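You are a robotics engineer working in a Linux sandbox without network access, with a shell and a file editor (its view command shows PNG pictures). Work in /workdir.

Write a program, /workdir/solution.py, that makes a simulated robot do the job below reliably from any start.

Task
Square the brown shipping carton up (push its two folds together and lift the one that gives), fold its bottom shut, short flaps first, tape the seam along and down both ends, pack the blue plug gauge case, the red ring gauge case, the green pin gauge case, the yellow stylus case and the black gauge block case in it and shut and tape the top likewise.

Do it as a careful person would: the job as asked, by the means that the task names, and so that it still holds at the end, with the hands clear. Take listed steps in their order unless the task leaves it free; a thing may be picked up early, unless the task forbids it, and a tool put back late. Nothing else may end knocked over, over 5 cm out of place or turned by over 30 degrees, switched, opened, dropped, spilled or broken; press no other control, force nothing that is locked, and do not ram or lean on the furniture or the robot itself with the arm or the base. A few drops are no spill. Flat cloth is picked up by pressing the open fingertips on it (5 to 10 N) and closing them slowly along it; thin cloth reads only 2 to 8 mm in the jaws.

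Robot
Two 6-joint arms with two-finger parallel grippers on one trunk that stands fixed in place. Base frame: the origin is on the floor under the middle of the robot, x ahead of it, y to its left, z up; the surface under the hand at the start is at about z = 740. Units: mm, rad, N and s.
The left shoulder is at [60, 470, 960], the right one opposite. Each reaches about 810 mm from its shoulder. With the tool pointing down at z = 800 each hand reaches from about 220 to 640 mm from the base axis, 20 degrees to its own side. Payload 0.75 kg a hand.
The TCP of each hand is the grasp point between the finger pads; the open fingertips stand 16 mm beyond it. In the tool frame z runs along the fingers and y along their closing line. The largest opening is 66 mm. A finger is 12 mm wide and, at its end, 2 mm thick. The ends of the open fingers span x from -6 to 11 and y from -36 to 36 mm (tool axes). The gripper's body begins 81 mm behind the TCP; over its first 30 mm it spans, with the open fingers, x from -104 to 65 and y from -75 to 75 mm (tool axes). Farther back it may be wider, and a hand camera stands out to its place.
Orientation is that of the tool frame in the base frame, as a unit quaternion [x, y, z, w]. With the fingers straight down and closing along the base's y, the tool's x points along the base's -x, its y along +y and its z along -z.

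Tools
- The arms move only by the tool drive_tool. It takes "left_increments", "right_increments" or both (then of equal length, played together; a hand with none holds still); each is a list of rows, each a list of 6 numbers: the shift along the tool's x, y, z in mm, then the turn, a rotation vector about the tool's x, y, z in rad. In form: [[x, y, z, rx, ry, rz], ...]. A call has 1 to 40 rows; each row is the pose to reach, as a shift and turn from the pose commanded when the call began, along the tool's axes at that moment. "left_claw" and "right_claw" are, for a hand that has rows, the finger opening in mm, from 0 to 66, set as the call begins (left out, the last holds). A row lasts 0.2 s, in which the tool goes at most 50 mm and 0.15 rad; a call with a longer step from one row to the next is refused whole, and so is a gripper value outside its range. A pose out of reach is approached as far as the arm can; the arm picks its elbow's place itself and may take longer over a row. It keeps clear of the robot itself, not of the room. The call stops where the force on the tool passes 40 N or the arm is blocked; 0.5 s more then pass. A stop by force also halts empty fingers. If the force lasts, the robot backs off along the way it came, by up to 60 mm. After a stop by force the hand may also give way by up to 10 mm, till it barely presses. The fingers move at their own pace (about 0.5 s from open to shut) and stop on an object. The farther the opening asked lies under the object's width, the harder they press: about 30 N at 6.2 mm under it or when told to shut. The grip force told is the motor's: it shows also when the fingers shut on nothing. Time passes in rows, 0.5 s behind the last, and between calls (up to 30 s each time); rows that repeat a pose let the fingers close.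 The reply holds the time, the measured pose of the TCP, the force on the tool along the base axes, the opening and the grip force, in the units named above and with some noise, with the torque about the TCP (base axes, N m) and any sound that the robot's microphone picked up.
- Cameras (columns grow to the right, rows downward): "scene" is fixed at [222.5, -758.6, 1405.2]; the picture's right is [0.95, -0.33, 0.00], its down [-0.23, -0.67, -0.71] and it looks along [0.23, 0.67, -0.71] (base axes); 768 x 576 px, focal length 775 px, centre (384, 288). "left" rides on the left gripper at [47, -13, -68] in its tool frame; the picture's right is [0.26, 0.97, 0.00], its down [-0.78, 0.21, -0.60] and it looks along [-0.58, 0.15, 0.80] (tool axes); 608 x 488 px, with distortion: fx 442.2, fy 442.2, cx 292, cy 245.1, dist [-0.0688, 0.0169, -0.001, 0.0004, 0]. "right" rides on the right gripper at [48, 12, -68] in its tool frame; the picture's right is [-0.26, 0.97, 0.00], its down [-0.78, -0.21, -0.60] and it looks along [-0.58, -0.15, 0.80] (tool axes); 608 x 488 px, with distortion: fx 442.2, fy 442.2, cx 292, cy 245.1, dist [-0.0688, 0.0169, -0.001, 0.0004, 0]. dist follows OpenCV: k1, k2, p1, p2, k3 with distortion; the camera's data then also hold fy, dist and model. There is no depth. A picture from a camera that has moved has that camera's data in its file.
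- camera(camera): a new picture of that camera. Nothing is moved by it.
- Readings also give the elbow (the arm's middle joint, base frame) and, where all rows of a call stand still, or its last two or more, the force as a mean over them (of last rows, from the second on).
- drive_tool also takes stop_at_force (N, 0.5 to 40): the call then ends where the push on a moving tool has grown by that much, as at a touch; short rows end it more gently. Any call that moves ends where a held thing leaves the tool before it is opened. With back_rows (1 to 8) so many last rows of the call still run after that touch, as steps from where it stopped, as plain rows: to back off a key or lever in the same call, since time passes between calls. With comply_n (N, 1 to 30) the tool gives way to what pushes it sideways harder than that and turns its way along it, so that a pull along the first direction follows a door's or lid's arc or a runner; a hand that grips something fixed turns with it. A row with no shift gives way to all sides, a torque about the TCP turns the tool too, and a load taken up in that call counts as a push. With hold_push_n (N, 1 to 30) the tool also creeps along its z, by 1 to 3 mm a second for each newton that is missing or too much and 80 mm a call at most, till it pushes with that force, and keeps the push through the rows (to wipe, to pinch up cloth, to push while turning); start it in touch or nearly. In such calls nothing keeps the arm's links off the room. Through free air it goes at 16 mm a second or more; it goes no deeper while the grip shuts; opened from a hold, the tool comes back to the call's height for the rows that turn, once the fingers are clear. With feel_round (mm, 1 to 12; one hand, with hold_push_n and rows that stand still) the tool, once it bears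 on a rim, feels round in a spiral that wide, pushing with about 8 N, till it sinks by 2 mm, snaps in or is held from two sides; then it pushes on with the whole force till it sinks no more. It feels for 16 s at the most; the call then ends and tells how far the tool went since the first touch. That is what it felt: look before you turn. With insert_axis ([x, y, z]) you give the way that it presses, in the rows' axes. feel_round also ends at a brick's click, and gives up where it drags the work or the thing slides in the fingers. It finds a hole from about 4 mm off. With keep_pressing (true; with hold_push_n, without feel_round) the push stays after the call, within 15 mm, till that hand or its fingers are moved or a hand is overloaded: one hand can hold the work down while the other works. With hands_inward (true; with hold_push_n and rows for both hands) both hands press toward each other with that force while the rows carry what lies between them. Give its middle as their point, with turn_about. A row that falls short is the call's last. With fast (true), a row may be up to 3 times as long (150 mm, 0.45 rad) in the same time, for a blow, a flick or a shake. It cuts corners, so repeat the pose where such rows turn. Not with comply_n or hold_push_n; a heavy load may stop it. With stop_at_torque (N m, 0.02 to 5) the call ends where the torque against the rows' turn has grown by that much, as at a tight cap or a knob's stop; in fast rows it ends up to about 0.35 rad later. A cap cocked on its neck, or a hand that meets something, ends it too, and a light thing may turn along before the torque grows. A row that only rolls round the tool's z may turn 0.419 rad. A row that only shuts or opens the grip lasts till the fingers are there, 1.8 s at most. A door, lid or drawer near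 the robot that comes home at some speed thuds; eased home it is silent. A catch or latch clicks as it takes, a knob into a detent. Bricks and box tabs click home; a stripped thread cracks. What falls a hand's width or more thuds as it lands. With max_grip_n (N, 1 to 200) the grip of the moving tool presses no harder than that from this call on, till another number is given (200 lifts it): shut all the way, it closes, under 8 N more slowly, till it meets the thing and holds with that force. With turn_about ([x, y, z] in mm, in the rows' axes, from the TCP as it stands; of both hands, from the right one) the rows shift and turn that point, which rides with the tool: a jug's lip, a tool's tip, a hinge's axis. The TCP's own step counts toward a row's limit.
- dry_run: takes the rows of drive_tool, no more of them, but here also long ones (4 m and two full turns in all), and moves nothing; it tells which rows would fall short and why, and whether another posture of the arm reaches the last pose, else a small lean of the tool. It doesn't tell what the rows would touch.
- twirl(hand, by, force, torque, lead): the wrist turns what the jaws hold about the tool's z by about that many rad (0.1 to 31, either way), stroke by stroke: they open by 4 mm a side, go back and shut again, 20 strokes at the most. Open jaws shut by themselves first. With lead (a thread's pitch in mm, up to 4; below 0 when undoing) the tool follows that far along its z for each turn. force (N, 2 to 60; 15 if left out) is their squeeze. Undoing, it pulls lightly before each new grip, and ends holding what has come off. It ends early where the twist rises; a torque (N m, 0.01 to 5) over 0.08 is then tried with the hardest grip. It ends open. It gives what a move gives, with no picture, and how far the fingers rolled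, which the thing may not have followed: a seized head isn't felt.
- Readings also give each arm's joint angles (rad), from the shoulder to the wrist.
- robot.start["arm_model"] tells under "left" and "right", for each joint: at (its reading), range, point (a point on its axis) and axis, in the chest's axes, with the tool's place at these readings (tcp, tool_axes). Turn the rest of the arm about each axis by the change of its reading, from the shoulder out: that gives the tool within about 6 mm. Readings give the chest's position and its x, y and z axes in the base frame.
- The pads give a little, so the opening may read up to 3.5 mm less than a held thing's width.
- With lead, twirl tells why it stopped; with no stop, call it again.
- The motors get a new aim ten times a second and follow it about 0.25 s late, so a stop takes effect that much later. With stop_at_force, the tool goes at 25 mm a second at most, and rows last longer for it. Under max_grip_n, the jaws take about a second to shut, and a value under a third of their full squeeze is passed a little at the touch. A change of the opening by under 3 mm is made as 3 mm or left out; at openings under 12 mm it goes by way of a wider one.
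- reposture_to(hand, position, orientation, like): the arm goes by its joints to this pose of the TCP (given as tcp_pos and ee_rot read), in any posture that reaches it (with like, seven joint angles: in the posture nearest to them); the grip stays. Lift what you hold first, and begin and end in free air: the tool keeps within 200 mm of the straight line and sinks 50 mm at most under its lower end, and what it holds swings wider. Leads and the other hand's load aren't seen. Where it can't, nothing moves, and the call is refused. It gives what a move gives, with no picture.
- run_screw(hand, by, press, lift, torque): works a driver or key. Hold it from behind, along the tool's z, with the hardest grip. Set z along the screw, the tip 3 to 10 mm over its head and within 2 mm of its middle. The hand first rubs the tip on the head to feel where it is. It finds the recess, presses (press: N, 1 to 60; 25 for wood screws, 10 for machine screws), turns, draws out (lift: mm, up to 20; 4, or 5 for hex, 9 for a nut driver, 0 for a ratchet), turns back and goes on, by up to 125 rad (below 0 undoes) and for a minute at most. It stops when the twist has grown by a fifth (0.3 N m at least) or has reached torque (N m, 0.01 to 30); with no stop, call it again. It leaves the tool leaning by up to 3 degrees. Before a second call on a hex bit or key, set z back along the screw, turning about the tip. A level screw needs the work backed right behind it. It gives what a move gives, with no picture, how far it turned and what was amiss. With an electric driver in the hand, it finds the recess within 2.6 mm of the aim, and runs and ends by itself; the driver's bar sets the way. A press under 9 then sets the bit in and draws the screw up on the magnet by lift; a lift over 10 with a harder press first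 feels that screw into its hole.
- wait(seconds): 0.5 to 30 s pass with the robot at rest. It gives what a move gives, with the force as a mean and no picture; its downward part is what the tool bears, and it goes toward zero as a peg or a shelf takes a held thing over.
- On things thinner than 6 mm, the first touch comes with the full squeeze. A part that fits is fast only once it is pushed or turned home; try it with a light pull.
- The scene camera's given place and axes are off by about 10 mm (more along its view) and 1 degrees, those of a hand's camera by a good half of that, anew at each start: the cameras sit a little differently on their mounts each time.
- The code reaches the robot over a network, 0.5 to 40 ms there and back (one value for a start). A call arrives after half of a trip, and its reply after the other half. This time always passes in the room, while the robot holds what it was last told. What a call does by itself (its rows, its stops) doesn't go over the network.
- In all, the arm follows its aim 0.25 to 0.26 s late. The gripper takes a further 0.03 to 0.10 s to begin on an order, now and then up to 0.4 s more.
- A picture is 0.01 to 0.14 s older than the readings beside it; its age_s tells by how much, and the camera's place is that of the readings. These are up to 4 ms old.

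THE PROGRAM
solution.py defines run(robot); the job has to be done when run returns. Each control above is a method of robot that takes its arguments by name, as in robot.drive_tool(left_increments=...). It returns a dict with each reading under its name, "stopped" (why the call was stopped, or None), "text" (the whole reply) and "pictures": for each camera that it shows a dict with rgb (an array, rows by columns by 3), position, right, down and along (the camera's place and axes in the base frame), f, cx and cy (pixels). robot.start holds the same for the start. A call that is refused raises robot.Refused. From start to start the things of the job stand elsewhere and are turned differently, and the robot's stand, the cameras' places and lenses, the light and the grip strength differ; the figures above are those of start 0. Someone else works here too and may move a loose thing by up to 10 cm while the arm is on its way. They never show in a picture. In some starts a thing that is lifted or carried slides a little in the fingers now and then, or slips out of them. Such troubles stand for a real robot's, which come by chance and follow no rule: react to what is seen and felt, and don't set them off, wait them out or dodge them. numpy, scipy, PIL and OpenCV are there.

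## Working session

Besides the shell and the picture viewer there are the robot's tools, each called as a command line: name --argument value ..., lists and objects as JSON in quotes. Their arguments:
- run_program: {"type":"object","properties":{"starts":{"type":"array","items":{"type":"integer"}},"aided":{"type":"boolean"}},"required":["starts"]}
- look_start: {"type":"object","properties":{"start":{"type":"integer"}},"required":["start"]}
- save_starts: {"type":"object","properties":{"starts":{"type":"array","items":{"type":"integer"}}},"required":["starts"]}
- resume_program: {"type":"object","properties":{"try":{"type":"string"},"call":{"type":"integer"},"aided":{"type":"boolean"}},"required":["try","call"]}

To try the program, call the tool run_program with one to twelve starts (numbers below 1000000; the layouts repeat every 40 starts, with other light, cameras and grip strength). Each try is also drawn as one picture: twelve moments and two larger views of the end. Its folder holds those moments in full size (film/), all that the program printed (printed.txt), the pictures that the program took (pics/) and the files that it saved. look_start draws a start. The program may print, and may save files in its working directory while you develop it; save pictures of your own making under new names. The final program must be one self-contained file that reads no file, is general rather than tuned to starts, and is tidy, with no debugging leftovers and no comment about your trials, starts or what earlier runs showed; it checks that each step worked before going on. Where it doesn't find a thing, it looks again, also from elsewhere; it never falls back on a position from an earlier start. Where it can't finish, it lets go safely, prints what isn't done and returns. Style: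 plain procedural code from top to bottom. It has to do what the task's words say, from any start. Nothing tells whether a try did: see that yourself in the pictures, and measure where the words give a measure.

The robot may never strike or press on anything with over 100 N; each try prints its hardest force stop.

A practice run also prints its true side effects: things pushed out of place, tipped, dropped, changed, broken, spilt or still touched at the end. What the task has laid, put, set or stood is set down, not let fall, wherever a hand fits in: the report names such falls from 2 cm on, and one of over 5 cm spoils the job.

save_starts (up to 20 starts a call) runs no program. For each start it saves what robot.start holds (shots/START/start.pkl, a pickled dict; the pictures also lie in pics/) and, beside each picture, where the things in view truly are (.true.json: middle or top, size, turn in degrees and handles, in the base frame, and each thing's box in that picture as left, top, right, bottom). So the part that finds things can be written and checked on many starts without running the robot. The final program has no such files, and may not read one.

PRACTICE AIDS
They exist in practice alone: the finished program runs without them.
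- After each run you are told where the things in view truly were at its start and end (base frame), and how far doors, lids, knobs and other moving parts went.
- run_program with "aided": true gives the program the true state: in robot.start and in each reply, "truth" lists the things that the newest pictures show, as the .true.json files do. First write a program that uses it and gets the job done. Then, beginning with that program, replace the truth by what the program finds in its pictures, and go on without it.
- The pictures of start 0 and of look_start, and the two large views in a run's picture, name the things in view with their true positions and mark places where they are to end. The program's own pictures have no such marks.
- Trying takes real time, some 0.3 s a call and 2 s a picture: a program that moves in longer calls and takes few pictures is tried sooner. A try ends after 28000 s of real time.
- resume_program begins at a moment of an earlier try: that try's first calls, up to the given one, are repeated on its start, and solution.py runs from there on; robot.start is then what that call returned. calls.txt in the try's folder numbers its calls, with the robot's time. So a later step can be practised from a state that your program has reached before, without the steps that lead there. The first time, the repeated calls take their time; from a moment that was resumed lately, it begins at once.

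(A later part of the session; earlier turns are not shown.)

```bash
cd /workdir; ls; wc -l dev/*.py tmp/*.py
```

```text
dev
last.sh
pics
pr.sh
runs
shots
solution.py
start0
tmp
x.sh
y.sh
  108 dev/aid.py
   19 dev/cam.py
    6 dev/head.py
   47 dev/kin.py
  141 dev/lib.py
  263 dev/mo.py
   19 dev/off.py
   84 dev/see.py
   42 tmp/ba.py
   14 tmp/cone.py
   10 tmp/crop.py
   57 tmp/design.py
   41 tmp/err.py
   29 tmp/fit.py
   16 tmp/grip.py
   31 tmp/j2.py
   12 tmp/jl.py
   19 tmp/lay.py
   30 tmp/lay2.py
   11 tmp/mont.py
   22 tmp/orth.py
   51 tmp/sfm.py
   35 tmp/stiff.py
   40 tmp/stiff2.py
   34 tmp/stiff3.py
   12 tmp/tile.py
    6 tmp/tr.py
 1199 total
```

```bash
cd /workdir; cat dev/mo.py
```

```text
import numpy as np
from scipy.spatial.transform import Rotation

X, Y, Z = np.eye(3)
rad = np.radians
HANDS = ('left', 'right')
SIDE = {'left': -1.0, 'right': 1.0}
SHOULDER = {'left': np.array([60., 470., 960.]), 'right': np.array([60., -470., 960.])}
UPPER, FORE, WRIST = np.hypot(60, 300), 300., 199.8
BEND = np.arctan2(60, 300)
LIMITS = np.array([[-3.0, 3.0], [-1.77, 1.19], [0.3, 3.05], [-3.0, 3.0], [0.2, 2.16], [-3.0, 3.0]])
FLANGE = np.array([[0, 0, 1.], [0, 1, 0], [-1, 0, 0]])
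STIFFNESS = np.array([165., 200., 330., 70., 130., 16.])
SAG = np.array([0, 0.0027, 0.0014, 0.007, 0.004, 0])
FRICTION = np.array([0.003, 0.0072, 0.0075, 0.003, 0.004, 0.003])
GEARING = np.array([0.0003, 0.0015, 0.0002, 0.0005, 0.0005, 0])
HAND_BALLS = [[0, -55, -88, 33], [0, 55, -88, 33], [0, 0, -88, 40], [58, 0, -84, 30], [-55, 0, -117, 33], [-88, 0, -117, 33],
              [0, 0, -145, 42], [0, 0, -200, 48]]
S = {}


class Trouble(Exception):
    pass


def unit(v):
    v = np.asarray(v, float)
    return v / np.linalg.norm(v)


def mat(r):
    return Rotation.from_rotvec(r).as_matrix()


def rot(axis, angle):
    x, y, z = unit(axis)
    K = np.array([[0, -z, y], [z, 0, -x], [-y, x, 0]])
    return np.eye(3) + np.sin(angle) * K + (1 - np.cos(angle)) * K @ K


def rotvec(R):
    return Rotation.from_matrix(R).as_rotvec()


def frame(z, x):
    z = unit(z)
    x = unit(np.asarray(x, float) - np.dot(x, z) * z)
    return np.column_stack([x, np.cross(z, x), z])


def chain(hand, q):
    s = SIDE[hand]
    A = rot(Z, s * q[0])
    elbow = SHOULDER[hand] + A @ rot(Y, q[1]) @ [60., 0, 300.]
    B = A @ rot(Y, q[1] + q[2] - np.pi / 2)
    wrist = elbow + B[:, 0] * FORE
    C = B @ rot(X, s * q[3])
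    D = C @ rot(Y, q[4])
    R = D @ rot(X, s * q[5]) @ FLANGE
    points = np.array([SHOULDER[hand], SHOULDER[hand], elbow, wrist, wrist, wrist])
    axes = np.array([s * Z, A[:, 1], A[:, 1], s * B[:, 0], C[:, 1], s * D[:, 0]])
    return wrist + R[:, 2] * WRIST, R, points, axes


def fk(hand, q):
    return chain(hand, q)[:2]


def ik(hand, p, R):
    s = SIDE[hand]
    w = np.asarray(p) - R[:, 2] * WRIST - SHOULDER[hand]
    d = min(np.linalg.norm(w), UPPER + FORE - 0.001)
    q1 = np.arctan2(w[1], w[0])
    q2 = np.arctan2(np.hypot(w[0], w[1]), w[2]) - np.arccos((UPPER**2 + d * d - FORE**2) / (2 * UPPER * d)) - BEND
    q3 = np.pi - np.arccos((UPPER**2 + FORE**2 - d * d) / (2 * UPPER * FORE)) + BEND
    M = (rot(Z, q1) @ rot(Y, q2 + q3 - np.pi / 2)).T @ R @ FLANGE.T
    return np.array([s * q1, q2, q3, s * np.arctan2(M[1, 0], -M[2, 0]), np.arccos(np.clip(M[0, 0], -1, 1)),
                     s * np.arctan2(M[0, 1], M[0, 2])])


def margin(hand, p, R):
    q = ik(hand, p, R)
    return min((q - LIMITS[:, 0]).min(), (LIMITS[:, 1] - q).min())


def torques(points, axes, at, force):
    return np.sum(np.cross((at - points) / 1000, force) * axes, axis=1)


def weight_torques(hand, q):
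    p, R, points, axes = chain(hand, q)
    g = torques(points, axes, points[3] + 100 * R[:, 2], 9.8 * Z)
    g[:3] += torques(points, axes, (points[2] + points[3]) / 2, 7.8 * Z)[:3]
    g[:2] += torques(points, axes, (points[0] + points[2]) / 2, 9.8 * Z)[:2]
    return g


def call(name, **arguments):
    reply = getattr(S['robot'], name)(**arguments)
    S['now'].update(reply)
    return reply


def reading(hand):
    return np.array(S['now'][hand + '_tcp_pos'], float), Rotation.from_quat(S['now'][hand + '_ee_rot']).as_matrix()


def joints(hand):
    return ik(hand, *reading(hand)) + S[hand]['offset']


def pose(hand):
    return fk(hand, joints(hand))


def goal(hand):
    return fk(hand, S[hand]['q'])


def restart(hand):
    """Commands the arm to stay where it is, so that its commanded pose is known again."""
    S[hand].update(q=joints(hand), slip=np.zeros(6), trim=np.zeros(6))
    p, R = S[hand]['sent'] = command(hand, S[hand]['q'], np.zeros(3))
    call('reposture_to', hand=hand, position=p.tolist(), orientation=Rotation.from_matrix(R).as_quat().tolist(),
         like=list(S['now'][hand + '_joint angles']))


def command(hand, q, push):
    """The pose to send so that the soft, rubbing joints come to q while the tool pushes with this force."""
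    arm = S[hand]
    arm['slip'] = np.clip(arm['slip'] + (q - arm['q']) / 0.004, -1, 1)
    arm['q'], arm['push'] = q, push
    p, R, points, axes = chain(hand, q)
    load = torques(points, axes, p + R @ arm['tip'], push)
    if arm['load'] is not None:
        load += torques(points, axes, p + R @ arm['load'][1], arm['load'][0] * Z)
    g = weight_torques(hand, q)
    give = load / STIFFNESS + SAG * g + (FRICTION + GEARING * np.abs(g + load)) * arm['slip']
    return fk(hand, q - arm['offset'] + give + arm['trim'])


def play(tracks, **options):
    """tracks: for each hand a list of (joint angles, push), one for each row."""
    poses = {h: [S[h]['sent']] for h in tracks}
    for row in zip(*tracks.values()):
        steps = {h: (*poses[h][-1], *command(h, *aim)) for h, aim in zip(tracks, row)}
        n = int(max(max(np.linalg.norm(p1 - p0) / 48, np.linalg.norm(rotvec(R1 @ R0.T)) / 0.145) for p0, R0, p1, R1 in steps.values())) + 1
        for h, (p0, R0, p1, R1) in steps.items():
            poses[h] += [(p0 + t * (p1 - p0), mat(t * rotvec(R1 @ R0.T)) @ R0) for t in np.arange(1, n + 1) / n]
    for first in range(1, len(poses[h]), 40):
        arguments = dict(options)
        for hand, way in poses.items():
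            p0, R0 = way[first - 1]
            arguments[hand + '_increments'] = [np.r_[R0.T @ (p - p0), rotvec(R0.T @ R)].tolist() for p, R in way[first:first + 40]]
            S[hand]['sent'] = way[first:first + 40][-1]
        if call('drive_tool', **arguments)['stopped']:
            for hand in tracks:
                restart(hand)
            return False
    return True


def move(left=None, right=None, speed=25., turn=0.1, hold=0, by_joints=False, **options):
    """Takes the hands through lists of (position, axes) or (position, axes, push). False if it was stopped."""
    ways = {h: [(*goal(h), S[h]['push'])] + [(np.asarray(w[0], float), w[1], np.asarray(w[2] if len(w) > 2 else (0, 0, 0), float))
                                             for w in way] for h, way in (('left', left), ('right', right)) if way}
    tracks = {h: [] for h in ways}
    for i in range(len(next(iter(ways.values()))) - 1):
        def between(h, t):
            (p0, R0, f0), (p1, R1, f1) = ways[h][i:i + 2]
            if by_joints:
                return (1 - t) * ik(h, p0, R0) + t * ik(h, p1, R1), f0 + t * (f1 - f0)
            return ik(h, p0 + t * (p1 - p0), mat(t * rotvec(R1 @ R0.T)) @ R0), f0 + t * (f1 - f0)
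        need = 0
        for h in ways:
            P = [fk(h, between(h, t)[0]) for t in np.linspace(0, 1, 7)]
            need = max(need, np.linalg.norm(ways[h][i + 1][2] - ways[h][i][2]) / 6,
                       *[6 * max(np.linalg.norm(b[0] - a[0]) / speed, np.linalg.norm(rotvec(b[1] @ a[1].T)) / turn) for a, b in zip(P, P[1:])])
        n = int(need) + 1
        for h in ways:
            tracks[h] += [between(h, (j + 1) / n) for j in range(n)]
    for h, track in tracks.items():
        Q = np.array([S[h]['q']] + [t[0] for t in track])
        if np.any(Q[1:] < LIMITS[:, 0] - 0.03) or np.any(Q[1:] > LIMITS[:, 1] + 0.02) or np.abs(np.diff(Q, axis=0)).max() > 1:
            raise Trouble(f'the {h} arm cannot go there {Q.min(0).round(2)} {Q.max(0).round(2)}')
        track += [track[-1]] * hold
    return play(tracks, **options)


def settle(*hands, within=1.5):
    for _ in range(3):
        off = [h for h in hands if np.linalg.norm(np.subtract(*[p + R @ S[h]['tip'] for p, R in (pose(h), goal(h))])) > within]
        if not off:
            return
        for h in off:
            miss = S[h]['q'] - joints(h)
            short = miss * S[h]['slip'] > 0
            S[h]['trim'] = S[h]['trim'] + np.clip(miss, -0.02, 0.02) * np.where(short, 1, 0.5)
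            S[h]['slip'] = np.where(np.abs(miss) > 0.002, np.sign(miss), S[h]['slip'])
        play({h: [(S[h]['q'], S[h]['push'])] for h in off})


def balls(hand, q):
    """Spheres (x, y, z, radius) that wrap the hand, its load and the forearm."""
    p, R, points, _ = chain(hand, q)
    half = S['now'][hand + '_gripper_width'] / 2
    local = np.array([[2, s * (half + out), z, r] for s in (-1, 1) for out, z, r in ((2, 8, 9), (8, -20, 17), (12, -50, 22))]
                     + HAND_BALLS + S[hand]['held'], float)
    forearm = [np.r_[points[3] + t * (points[2] - points[3]), 45] for t in (0.25, 0.5, 0.75, 1)]
    return np.vstack([np.c_[p + local[:, :3] @ R.T, local[:, 3]], forearm])


def gaps(hand, q, other):
    B = balls(hand, q)
    out = [np.linalg.norm(B[:, None, :3] - other[:, :3], axis=2) - other[:, 3]]
    for centre, axes, half in S['things'].values():
        d = np.abs((B[:, :3] - centre) @ axes) - half
        out.append((np.linalg.norm(np.maximum(d, 0), axis=1) + np.minimum(d.max(axis=1), 0))[:, None])
    return np.hstack(out) - B[:, 3:]


def travel(hand, p, R, *_, **options):
    """Takes one hand to a pose round everything that is known to stand in the way."""
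    name = HANDS[hand == 'left']
    other = balls(name, S[name]['q'])
    first, last = S[hand]['q'], ik(hand, p, R)
    need = np.minimum(np.minimum(gaps(hand, first, other), gaps(hand, last, other)) - 4, 25)

    def length(a, b):
        return np.abs((b - a) * [450, 450, 350, 120, 220, 90]).sum()

    def free(a, b):
        steps = np.linspace(0, 1, int(length(a, b) / 30) + 3)[1:]
        return all((gaps(hand, a + t * (b - a), other) >= need).all() for t in steps[np.argsort(np.abs(steps - 0.5))])

    rng = np.random.default_rng(0)
    nodes, ways = [first], [[]]
    ends, backs = [last], [[last]]
    way = [last] if free(first, last) else None
    for spread in np.repeat([0.15, 0.3, 0.5, 0.8], 4):
        if way:
            break
        tries = first + rng.uniform(-0.1, 1.1, (25, 1)) * (last - first) + rng.normal(size=(25, 6)) * spread - [0, spread / 2, 0, 0, 0, 0]
        for q in sorted(np.clip(tries, LIMITS[:, 0] + 0.05, LIMITS[:, 1] - 0.05), key=lambda q: length(first, q) + length(q, last)):
            if (gaps(hand, q, other) < need).any():
                continue
            i, j = (next((k for k in np.argsort([length(n, q) for n in tree])[:3] if free(tree[k], q)), None) for tree in (nodes, ends))
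            if i is not None and j is not None:
                way = ways[i] + [q] + backs[j]
                break
            if i is not None:
                nodes.append(q), ways.append(ways[i] + [q])
            if j is not None:
                ends.append(q), backs.append([q] + backs[j])
    if not way:
        raise Trouble(f'no free way for the {hand} arm')
    return move(**{hand: [fk(hand, q) for q in way]}, by_joints=True, **options)


def begin(robot):
    S.update(robot=robot, now=dict(robot.start), things={})
    for hand in HANDS:
        S[hand] = dict(offset=np.zeros(6), tip=np.array([2., 0, 16]), load=None, held=[])
```

```bash
cd /workdir; cat dev/aid.py; cat dev/see.py; cat dev/off.py; cat tmp/tr.py tmp/fit.py; cat y.sh
```

```text
"""aided-experiment helpers on top of mo.py"""
import sys,pickle,copy
sys.path.insert(0,'/workdir/dev')
import mo
from mo import *
from lib import carton_truth, OFF
np.set_printoptions(precision=1, suppress=True, linewidth=200)
LOG=[]; T={}; N=[0]; PAD=[0]
_call=mo.call
def call(name,**k):
    o=_call(name,**k); N[0]+=1
    for t in o.get('truth',[]): T[t['name'].replace('brown shipping ','')]=dict(t,n=N[0])
    LOG.append(dict(o,n=N[0],name=name,state=copy.deepcopy({k:v for k,v in S.items() if k not in('robot','now')})))
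    for k in o:
        if 'out of reach' in k or 'sound' in k or 'heard' in k: print('   >>',N[0],k,o[k])
    return o
mo.call=call
def start(robot,run=None,n=None):
    begin(robot)
    for t in robot.start.get('truth',[]): T[t['name'].replace('brown shipping ','')]=dict(t,n=n or 0)
    for h in HANDS: S[h]['offset']=OFF[h].copy()
    if not run:
        for h in HANDS: restart(h)
    if run:
        l=[l for l in pickle.load(open(f'/workdir/runs/{run}/log.pkl','rb')) if l['n']==n][0]; N[0]=n
        if 'state' in l:
            for k,v in l['state'].items(): S[k]=dict(S[k],**v) if k in HANDS else v
        if 'state' not in l or l.get('stopped'):
            for h in HANDS: restart(h)
def angles():
    out=[]
    for k,t in sorted(T.items()):
        if t['n']==N[0] and 'now' in t and abs(t['now'])>3 and 'back wall' not in k and not('right wall' in k and T.get('carton left wall',{}).get('n')==N[0]): out.append(''.join(w[0] for w in k.split()[1:]).upper()+f"={t['now']:.0f}")
    try:
        C,R,th=ct(); out.append(f"M{(C+80*R[:,2]).round().astype(int)} r{np.degrees(rotvec(R@near_axes(R).T)).round().astype(int)}")
    except Exception as e: pass
    return ' '.join(out)
def near_axes(R): return np.where(np.abs(R)>=np.abs(R).max(0),np.sign(R),0)
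def ct(): return carton_truth(S['now']['truth'])
def show(tag='',hs=HANDS):
    s=f'#{N[0]} {tag}'
    for h in hs:
        (p,R),(g,G)=pose(h),goal(h); t=S[h]['tip']
        s+=f" {h[0]}{(p+R@t).round().astype(int)} e{(p+R@t-g-G@t).round().astype(int)} F{np.array(S['now'][h+'_ft_force']).round().astype(int)}"
    print(s,(S['now']['stopped'] or '')[11:70],'|',angles())
def mv(tag='',**k):
    r=move(**k); show(tag,[h for h in HANDS if k.get(h)]); return r
def pic(*cs):
    for c in cs: call('camera',camera=c)
def save(): pickle.dump(LOG,open('log.pkl','wb')); print(' '*PAD[0])
def at(tip,R,push=(0,0,0),pt=(2,0,16)): return np.asarray(tip,float)-R@pt,R,np.asarray(push,float)
def lean(toward,deg,x): return frame(-Z*np.cos(rad(deg))-unit(toward)*np.sin(rad(deg)),x)
def look(h,eye,to,up=Z):
    Mp=np.array([47.4,12.5*SIDE[h],-67.7]); a=unit([-0.577,-0.153*SIDE[h],0.803]); d=unit([-0.776,-0.205*SIDE[h],-0.597])
    R=frame(unit(np.array(to,float)-eye),up)@frame(a,d).T
    return np.array(eye,float)-R@Mp,R
def cframe():
    """middle, u (leftwards), w (away), carton axes"""
    C,R,th=ct(); u=-R[:,0].copy(); u[2]=0; u=unit(u)
    if u[1]<0: u=-u
    return C+80*R[:,2],u,np.cross(u,Z),R
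def boxes(carton=True):
    th=S['things']
    th['table']=(np.array([500,0,640.]),np.eye(3),np.array([900,1500,100.]))
    th['plate']=(np.array([0,0,783.]),np.eye(3),np.array([195,700,50.]))
    for k,n,top in (('tray','grey outgoing tray',778),('gun','red tape gun',798)):
        if n in T and T[n]['centre'][2]<780:
            t=T[n]; th[k]=(np.r_[t['centre'][:2],740],rot(Z,rad(t['yaw'])),np.r_[np.array(t['size'][:2])/2,top-740])
    th['card']=(np.array([720,-170,873.]),rot(Y,rad(37)),np.array([5,220,170.]))
    if carton:
        C,R,_=ct(); th['carton']=(C+80*R[:,2],R,np.array([120,132,85.]))
def go(tag,h,pose_,**k):
    r=travel(h,*pose_,**k); show(tag,[h]); return r
ROLLER=np.array([-12.,-33,258])
def gun_in_hand():
    t=T['red tape gun']; p,R=pose('right')
    if t['n']!=N[0]: return 'gun unseen'
    c,h=R.T@(np.array(t['centre'])-p),R.T@(np.array(t['handles'][0])-p)
    return f"gun c{c.round()} h{h.round()} w{S['now']['right_gripper_width']}"
def roller(c,s,lam,push=(0,0,0)):
    l=rad(lam); z=-Z*np.cos(l)-s*np.sin(l)
    return at(c,frame(z,np.cross(s,Z)),push,ROLLER)
PIVOT=np.array([0,0,11.5])
def gun(c,s,lam,push=(0,0,0)):
    beta,length,side=S.get('gun',(28,247,0))
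    l=rad(lam); push=np.asarray(push,float); n=np.cross(s,Z)
    a=-Z*np.cos(l)-s*np.sin(l); f=s*np.cos(l)-Z*np.sin(l)
    arm=length*a+33*f+side*n; k=np.cross(a,f)
    m=(np.cross(arm,-push)+np.cross(112*a-12*f,-4*Z))@k/1000
    rock=rad(S.get('slop',3)*np.tanh(m/0.2)+S.get('give',2.7)*m)
    R=rot(k,-rock)@frame(a*np.cos(rad(beta))-n*np.sin(rad(beta)),n)
    S['right']['tip']=PIVOT+R.T@arm; S['right']['load']=(4,PIVOT+R.T@(112*a-12*f))
    return np.asarray(c,float)-arm-R@PIVOT,R,push
def gun_truth():
    t=T['red tape gun']
    p,R=pose('right'); c,h=np.array(t['centre']),np.array(t['handles'][0])
    d=c-h; y=R[:,1]-(R[:,1]@d)*d/(d@d); d=unit(d); y=unit(y); ang=np.arctan2(17,89)
    a=d*np.cos(ang)-y*np.sin(ang); gy=d*np.sin(ang)+y*np.cos(ang)
    r=c+141*a-52*gy; P=p+R@PIVOT; n=np.cross(gy,a); al=R.T@a
    return r,np.degrees(np.arcsin(-al[1])),(np.degrees(np.arctan2(al[0],al[2])),(r-P)@a,(r-P)@n)
def true_roller():
    if T['red tape gun']['n']!=N[0]: return 'gun unseen'
    r,rock,g=gun_truth()
    return f"roller{r.round()} rock {rock:.1f} {np.round(g)} w{S['now']['right_gripper_width']}"
def want():
    p,R=goal('right'); return (p+R@S['right']['tip']).round()
def step(*way,**k):
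    move(right=list(way),**dict(dict(speed=6,turn=0.05),**k)); print(f'#{N[0]} want',want(),'F',np.round(S['now']['right_ft_force']),true_roller(),'|',angles()[-32:])
import cv2
from scipy.optimize import least_squares
from mo import *

TABLE = 740.


def snap(hand):
    picture = call('camera', camera=hand)['pictures'][hand]
    p, R = reading(hand)
    axes = Rotation.from_matrix(np.column_stack([picture['right'], picture['down'], picture['along']])).as_matrix()
    view = dict(hand=hand, rgb=picture['rgb'], q=ik(hand, p, R), mount=(R.T @ (picture['position'] - p), R.T @ axes),
                K=np.array([[picture['f'], 0, picture['cx']], [0, picture['fy'], picture['cy']], [0, 0, 1]]), dist=np.array(picture['dist']))
    return aim(view, S[hand]['errors'])


def aim(view, errors):
    """Gives a view its true place, from the errors of the joint readings (6) and of the camera's mount (3 + 3)."""
    p, R = fk(view['hand'], view['q'] + errors[:6])
    view['eye'], view['axes'] = p + R @ (view['mount'][0] + errors[6:9]), R @ view['mount'][1] @ mat(errors[9:12])
    return view


def project(view, points):
    c = (np.asarray(points) - view['eye']) @ view['axes']
    n = c[..., :2] / np.maximum(c[..., 2:], 1)
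    r = np.minimum((n * n).sum(axis=-1, keepdims=True), 2)
    k1, k2, p1, p2, _ = view['dist']
    n = n * (1 + r * (k1 + r * k2) + 2 * (n @ [p2, p1])[..., None]) + r * [p2, p1]
    return n * np.diag(view['K'])[:2] + view['K'][:2, 2]


def sample(view, image, points):
    pixels = project(view, points).astype(np.float32)
    return cv2.remap(image, pixels[..., 0], pixels[..., 1], cv2.INTER_LINEAR)


def grid(low, high, step, z):
    x, y = np.meshgrid(np.arange(low[0], high[0], step), np.arange(low[1], high[1], step), indexing='ij')
    return np.dstack([x, y, np.full_like(x, z)])


def features(view):
    """Distinct spots of a picture as seen from above: their places on the table, rays in the camera's axes, and looks."""
    middle = view['eye'] + view['axes'][:, 2] * (TABLE - view['eye'][2]) / view['axes'][2, 2]
    points = grid(middle - 330, middle + 330, 0.7, TABLE + 5)
    grey = cv2.GaussianBlur(cv2.cvtColor(view['rgb'], cv2.COLOR_RGB2GRAY), (0, 0), 0.6)
    inside = cv2.erode(sample(view, S[view['hand']]['clear'], points), np.ones((9, 9)))
    spots, looks = cv2.SIFT_create(1500, contrastThreshold=0.012).detectAndCompute(sample(view, grey, points), inside)
    places = points[0, 0] + np.array([[s.pt[1], s.pt[0], 0] for s in spots]) * 0.7
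    rays = (places - view['eye']) @ view['axes']
    return places, rays / np.linalg.norm(rays, axis=1, keepdims=True), looks


def tracks(views):
    """Spots that were found again in three or more views: for each sighting its view, its spot and its ray."""
    found = [features(v) for v in views]
    first = np.cumsum([0] + [len(f[0]) for f in found])
    links = []
    for i, (places, _, looks) in enumerate(found):
        for j in range(i):
            pairs = np.array([(a.queryIdx, a.trainIdx) for a, b in cv2.BFMatcher().knnMatch(looks, found[j][2], k=2)
                              if a.distance < 0.75 * b.distance and np.linalg.norm(places[a.queryIdx] - found[j][0][a.trainIdx]) < 130])
            if len(pairs) >= 12:
                good = cv2.findHomography(places[pairs[:, 0], :2], found[j][0][pairs[:, 1], :2], cv2.RANSAC, 4.0)[1].ravel() > 0
                if good.sum() >= 10:
                    links += list(pairs[good] + first[[i, j]])
    spot = connected_components(coo_matrix((np.ones(len(links)), np.transpose(links)), shape=(first[-1],) * 2))[1]
    keep = np.bincount(spot)[spot] >= 3
    return (np.repeat(np.arange(len(views)), np.diff(first))[keep], np.unique(spot[keep], return_inverse=True)[1],
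            np.vstack([f[1] for f in found])[keep])


def triangulate(views, seen, spot, rays):
    eyes = np.array([v['eye'] for v in views])[seen]
    rays = np.einsum('nij,nj->ni', np.array([v['axes'] for v in views])[seen], rays)
    across = np.eye(3) - rays[:, :, None] * rays[:, None]
    gather = coo_matrix((np.ones(len(spot)), (spot, np.arange(len(spot))))).tocsr()
    points = np.linalg.solve((gather @ across.reshape(-1, 9)).reshape(-1, 3, 3) + 1e-9 * np.eye(3),
                             (gather @ np.einsum('nij,nj->ni', across, eyes))[..., None])[..., 0]
    d = points[spot] - eyes
    return points, np.cross(rays, d) / np.linalg.norm(d, axis=1, keepdims=True) * views[0]['K'][0, 0]
from scipy.sparse import coo_matrix
from scipy.sparse.csgraph import connected_components
"""offline access to logged pictures"""
import sys,pickle; sys.path.insert(0,'/workdir/dev')
import mo,see
from see import *
np.set_printoptions(precision=2,suppress=True,linewidth=200)
def load(run,errors=None):
    L=pickle.load(open(f'/workdir/runs/{run}/log.pkl','rb')); V=[]; T={}
    S.update(now={},things={},left=dict(errors=np.zeros(12),held=[]),right=dict(errors=np.zeros(12),held=[]))
    for l in L:
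        S['now'].update(l)
        for t in l.get('truth',[]): T[t['name'].replace('brown shipping ','')]=t
        for c in l.get('pictures',{}):
            if c!='scene':
                see.call=lambda *a,**k:l
                v=snap(c); v.update(n=l['n'],truth=dict(T),now=l.get('truth'),width=S['now'][c+'_gripper_width']); V.append(v)
    return V,T
def masks(V):
    for h in HANDS:
        S[h]['clear']=cv2.erode(np.uint8(np.sort([v['rgb'].max(axis=2) for v in V if v['hand']==h],axis=0)[-2]>90)*255,np.ones((7,7)))
import sys,time; sys.path.insert(0,'/workdir/dev')
from off import *
for run in sys.argv[1:]:
    V,T=load(run); masks(V); t=time.time()
    tr=tracks(V); print(run,time.time()-t,tr[1].max(),np.bincount(tr[0]))
    pickle.dump(tr,open(f'/workdir/tmp/tr_{run}.pkl','wb'))
import sys,time; sys.path.insert(0,'/workdir/dev')
from off import *
SP=np.array([.03]*6+[6]*3+[.01]*3)
def fit(V,tr,extra=None):
    seen,spot,rays=tr; ne=0 if extra is None else 5
    sp=np.r_[SP,[.01]*ne]; x=np.zeros(2*len(sp))
    def setx(x):
        E=x.reshape(2,-1)*sp
        for v in V:
            e=E[HANDS.index(v['hand'])].copy()
            if ne: e[1:6]+=e[12:]*extra(v)[1:]
            aim(v,e)
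        return E
    def res(x,w):
        setx(x); return np.r_[(triangulate(V,seen,spot,rays)[1]*w[:,None]).ravel(),x*2]
    for s in (30,10,4,2,1,1):
        setx(x); e=np.linalg.norm(triangulate(V,seen,spot,rays)[1],axis=1); m=np.zeros(spot.max()+1); np.maximum.at(m,spot,e)
        w=1/np.sqrt(1+(m[spot]/s)**4)
        x=least_squares(res,x,args=(w,),max_nfev=3).x
    E=setx(x); P,r=triangulate(V,seen,spot,rays); e=np.linalg.norm(r,axis=1); m=np.zeros(spot.max()+1); np.maximum.at(m,spot,e)
    return E,P,e,m
if __name__=='__main__':
  for run in sys.argv[1:]:
    V,T=load(run); tr=pickle.load(open(f'/workdir/tmp/tr_{run}.pkl','rb'))
    for name,ex in (('const',None),('grav',lambda v:weight_torques(v['hand'],v['q'])/[1,8,5,1,1,1]),('sign',lambda v:np.tanh(weight_torques(v['hand'],v['q'])/0.05))):
        t=time.time(); E,P,e,m=fit(V,tr,ex); ok=m<2
        z=P[ok,2]; zt=z[(z<744)&(z>733)]
        print(run,name,'med %.2f ok %.2f'%(np.median(e),ok.mean()),'table',len(zt),np.percentile(zt,[10,50,90]) if len(zt) else '','t%.0f'%(time.time()-t))
        for h in E: print('    ',np.degrees(h[:6]),h[6:9].round(1),np.degrees(h[9:12]),np.degrees(h[12:]))
#!/bin/bash
# usage: y.sh [run n] <<E body E
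( echo "import sys; sys.path.insert(0,'/workdir/dev')
from aid import *
def run(robot):
    start(robot${1:+,'$1',$2})
    try: main()
    finally: save()"; cat ) > /workdir/solution.py
```

```bash
cd /workdir; cat tmp/tile.py; ls runs/056_start13 runs/056_start13/pics | head -40; python3 tmp/tile.py tmp/a.png 5 380 $(ls runs/056_start13/pics/*_{left,right}.png | grep -v '/000_' | head -20); cat tmp/design.py; cat tmp/lay.py
```

```text
import sys, cv2, numpy as np
# tile.py out cols width files...
out=sys.argv[1]; cols=int(sys.argv[2]); W=int(sys.argv[3]); ims=[]
for f in sys.argv[4:]:
    im=cv2.imread(f); H=int(W*0.78)
    s=min(W/im.shape[1],H/im.shape[0])
    r=cv2.resize(im,None,fx=s,fy=s,interpolation=cv2.INTER_AREA if s<1 else cv2.INTER_CUBIC)
    c=np.zeros((H,W,3),np.uint8); c[:min(H,r.shape[0]),:min(W,r.shape[1])]=r[:H,:W]
    cv2.putText(c,f.split('/')[-1][:-4],(4,16),0,0.5,(0,255,255),1)
    ims.append(c)
while len(ims)%cols: ims.append(np.zeros_like(ims[0]))
cv2.imwrite(out,np.vstack([np.hstack(ims[i:i+cols]) for i in range(0,len(ims),cols)]))
runs/056_start13:
calls.txt
film
film.png
log.pkl
pics
printed.txt
solution.py

runs/056_start13/pics:
000_left.json
000_left.png
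000_right.json
000_right.png
000_scene.json
000_scene.png
008_scene.json
008_scene.png
010_left.json
010_left.png
013_left.json
013_left.png
015_left.json
015_left.png
018_left.json
018_left.png
020_left.json
020_left.png
023_left.json
023_left.png
027_left.json
027_left.png
029_left.json
029_left.png
032_left.json
032_left.png
034_left.json
034_left.png
037_right.json
037_right.png
import sys; sys.path.insert(0,'/workdir/dev')
from aid import *
np.set_printoptions(precision=2,suppress=True,linewidth=200)
rng=np.random.default_rng(1)
h='right'
S.update(now={'left_gripper_width':66,'right_gripper_width':66},things={},left=dict(held=[]),right=dict(held=[]))
S['things']['table']=(np.array([500,0,700.]),np.eye(3),np.array([900,1500,140.]))
S['things']['card']=(np.array([500+108,-170,740+144.]),rot(Y,rad(37)),np.array([5,600,180.]))
far=np.array([[0,0,5000,1.]])
Mp=np.array([47.4,12.4,-67.4]); MR=np.array([[-.256,-.776,-.577],[.967,-.205,-.153],[0,-.597,.802]])
def cam(q,x):
    p,R=fk(h,q+x[:6]); return p+R@(Mp+x[6:9]*1000),R@MR@mat(x[9:])
G=np.array([[x,y,742.] for x in np.arange(200,720,40) for y in np.arange(-760,330,40)])
def seen(q):
    p,R=cam(q,np.zeros(12)); c=(G-p)@R; u=c[:,0]/c[:,2]*442+292; v=c[:,1]/c[:,2]*442+245
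    return (c[:,2]>0)&(u>10)&(u<598)&(v>10)&(v<478)&((v<110)|((u>175)&(u<470)))&(np.linalg.norm(G-p,axis=1)<650),c
C=[]
while len(C)<1500:
    eye=rng.uniform([230,-650,980],[520,60,1230]); to=np.r_[np.clip(eye[:2]+rng.normal(size=2)*150,[330,-560],[560,100]),742]
    a=rng.uniform(0,2*np.pi); p,R=look(h,eye,to,np.array([np.cos(a),np.sin(a),0]))
    if margin(h,p,R)<0.12: continue
    q=ik(h,p,R)
    if gaps(h,q,far).min()<25 or unit(to-eye)[2]>-0.75: continue
    m,c=seen(q)
    if m.sum()<45: continue
    p0,R0=cam(q,np.zeros(12)); J=[]
    for k in range(12):
        x=np.zeros(12); x[k]=1e-5; p1,R1=cam(q,x); c1=(G-p1)@R1; J.append(((c1[:,:2]/c1[:,2:]-c[:,:2]/c[:,2:])*442/1e-5))
    JP=np.zeros((len(G),2,3)); JP[:,0,0]=JP[:,1,1]=442/c[:,2]; JP[:,:,2]=-442*c[:,:2]/c[:,2:]**2
    C.append((q,m,np.stack(J,-1)*m[:,None,None],(JP@R0.T)*m[:,None,None]))
W=[]
while len(W)<60:
    q=rng.uniform(LIMITS[:,0],LIMITS[:,1]); p,R=fk(h,q)
    if 280<p[0]<520 and -520<p[1]<0 and 750<p[2]<1150 and R[2,2]<-0.1:
        W.append(np.stack([(fk(h,q+1e-5*e)[0]-p)/1e-5 for e in np.eye(6)],1))
W=np.vstack(W)[:,1:]
def score(ix):
    A=sum(np.einsum('nij,nik->jk',C[i][2],C[i][2]) for i in ix); B=sum(np.einsum('nij,nik->njk',C[i][2],C[i][3]) for i in ix); D=sum(np.einsum('nij,nik->njk',C[i][3],C[i][3]) for i in ix)+np.eye(3)*1e-4
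    H=A-np.einsum('nij,njk,nlk->il',B,np.linalg.inv(D),B); H=H/16+np.diag(1/np.array([.03]*6+[.006]*3+[.01]*3)**2)
    V=np.linalg.inv(H)[1:6,1:6]; e=np.sqrt(np.einsum('ij,jk,ik->',W,V,W)/60)
    cnt=sum(C[i][1].astype(int) for i in ix); wt=np.where((G[:,1]<120)&(G[:,1]>-680),1,0.4)
    return e+8*np.mean(wt*np.exp(-cnt/1.0)),e,np.mean(cnt>=1),np.mean(cnt>=2)
ix=list(rng.choice(len(C),10))
for it in range(4000):
    j=list(ix); j[it%10]=rng.integers(len(C))
    if it==0: best=score(ix)
    s=score(j)
    if s[0]<best[0]: ix,best=j,s
print(best)
Q=[C[i][0] for i in ix]; cur=np.array([.6,.2,1.6,0,1.4,.6]); order=[]
import itertools
def L(o): return sum(np.abs((a-b)*[3,3,2,1,1,1]).max() for a,b in zip([cur]+o,o))
for it in range(20000):
    a,b=sorted(rng.choice(11,2,replace=False)); n=Q[:a]+Q[a:b][::-1]+Q[b:]
    if L(n)<L(Q): Q=n
for q in Q:
    p,R=cam(q,np.zeros(12)); print(q.round(2).tolist(),p.round(),(p+R[:,2]*(742-p[2])/R[2,2]).round()[:2],seen(q)[0].sum())
import json,glob,sys,pickle
sys.path.insert(0,'dev')
from lib import *
L={}
for s in range(40):
    T={}
    for c in ('scene','left','right'):
        for t in json.load(open(f'shots/{s}/pics/000_{c}.true.json'))['things']: T[t['name']]=t
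    C,R,th=carton_truth(list(T.values())); u=-R[:,0]; w=R[:,1]
    tr=T.get('grey outgoing tray'); FL=C+118*u; FR=C-278*u
    st=pickle.load(open(f'shots/{s}/start.pkl','rb'))
    yaw=np.degrees(np.arctan2(w[1],w[0]))
    g=''
    if tr:
        a=rad(tr['yaw']); A=rot(Z,a); P=np.array([[x,y,0] for x in np.linspace(-95,95,39) for y in np.linspace(-135,135,55)])@A.T+tr['centre']
        U=(P-FL)@u; W=(P-FL)@w
        g=f"tray {np.array(tr['centre'][:2])} {tr['yaw']:.0f} gap {U[abs(W)<45].min() if (abs(W)<45).any() else -1:.0f} all {U[abs(W)<135].min():.0f}"
    a=rad(27); RL=frame(-Z*np.cos(a)-u*np.sin(a),u)
    print(s,C[:2].round(),f'{yaw:.0f} FL',FL[:2].round(),f"rl {reach('left',FL+[0,0,12],RL):.0f} FR",FR[:2].round(),f"rr {reach('right',FR+[0,0,12],frame(-Z,X)):.0f}",g,np.array(st['chest position']).round())
```

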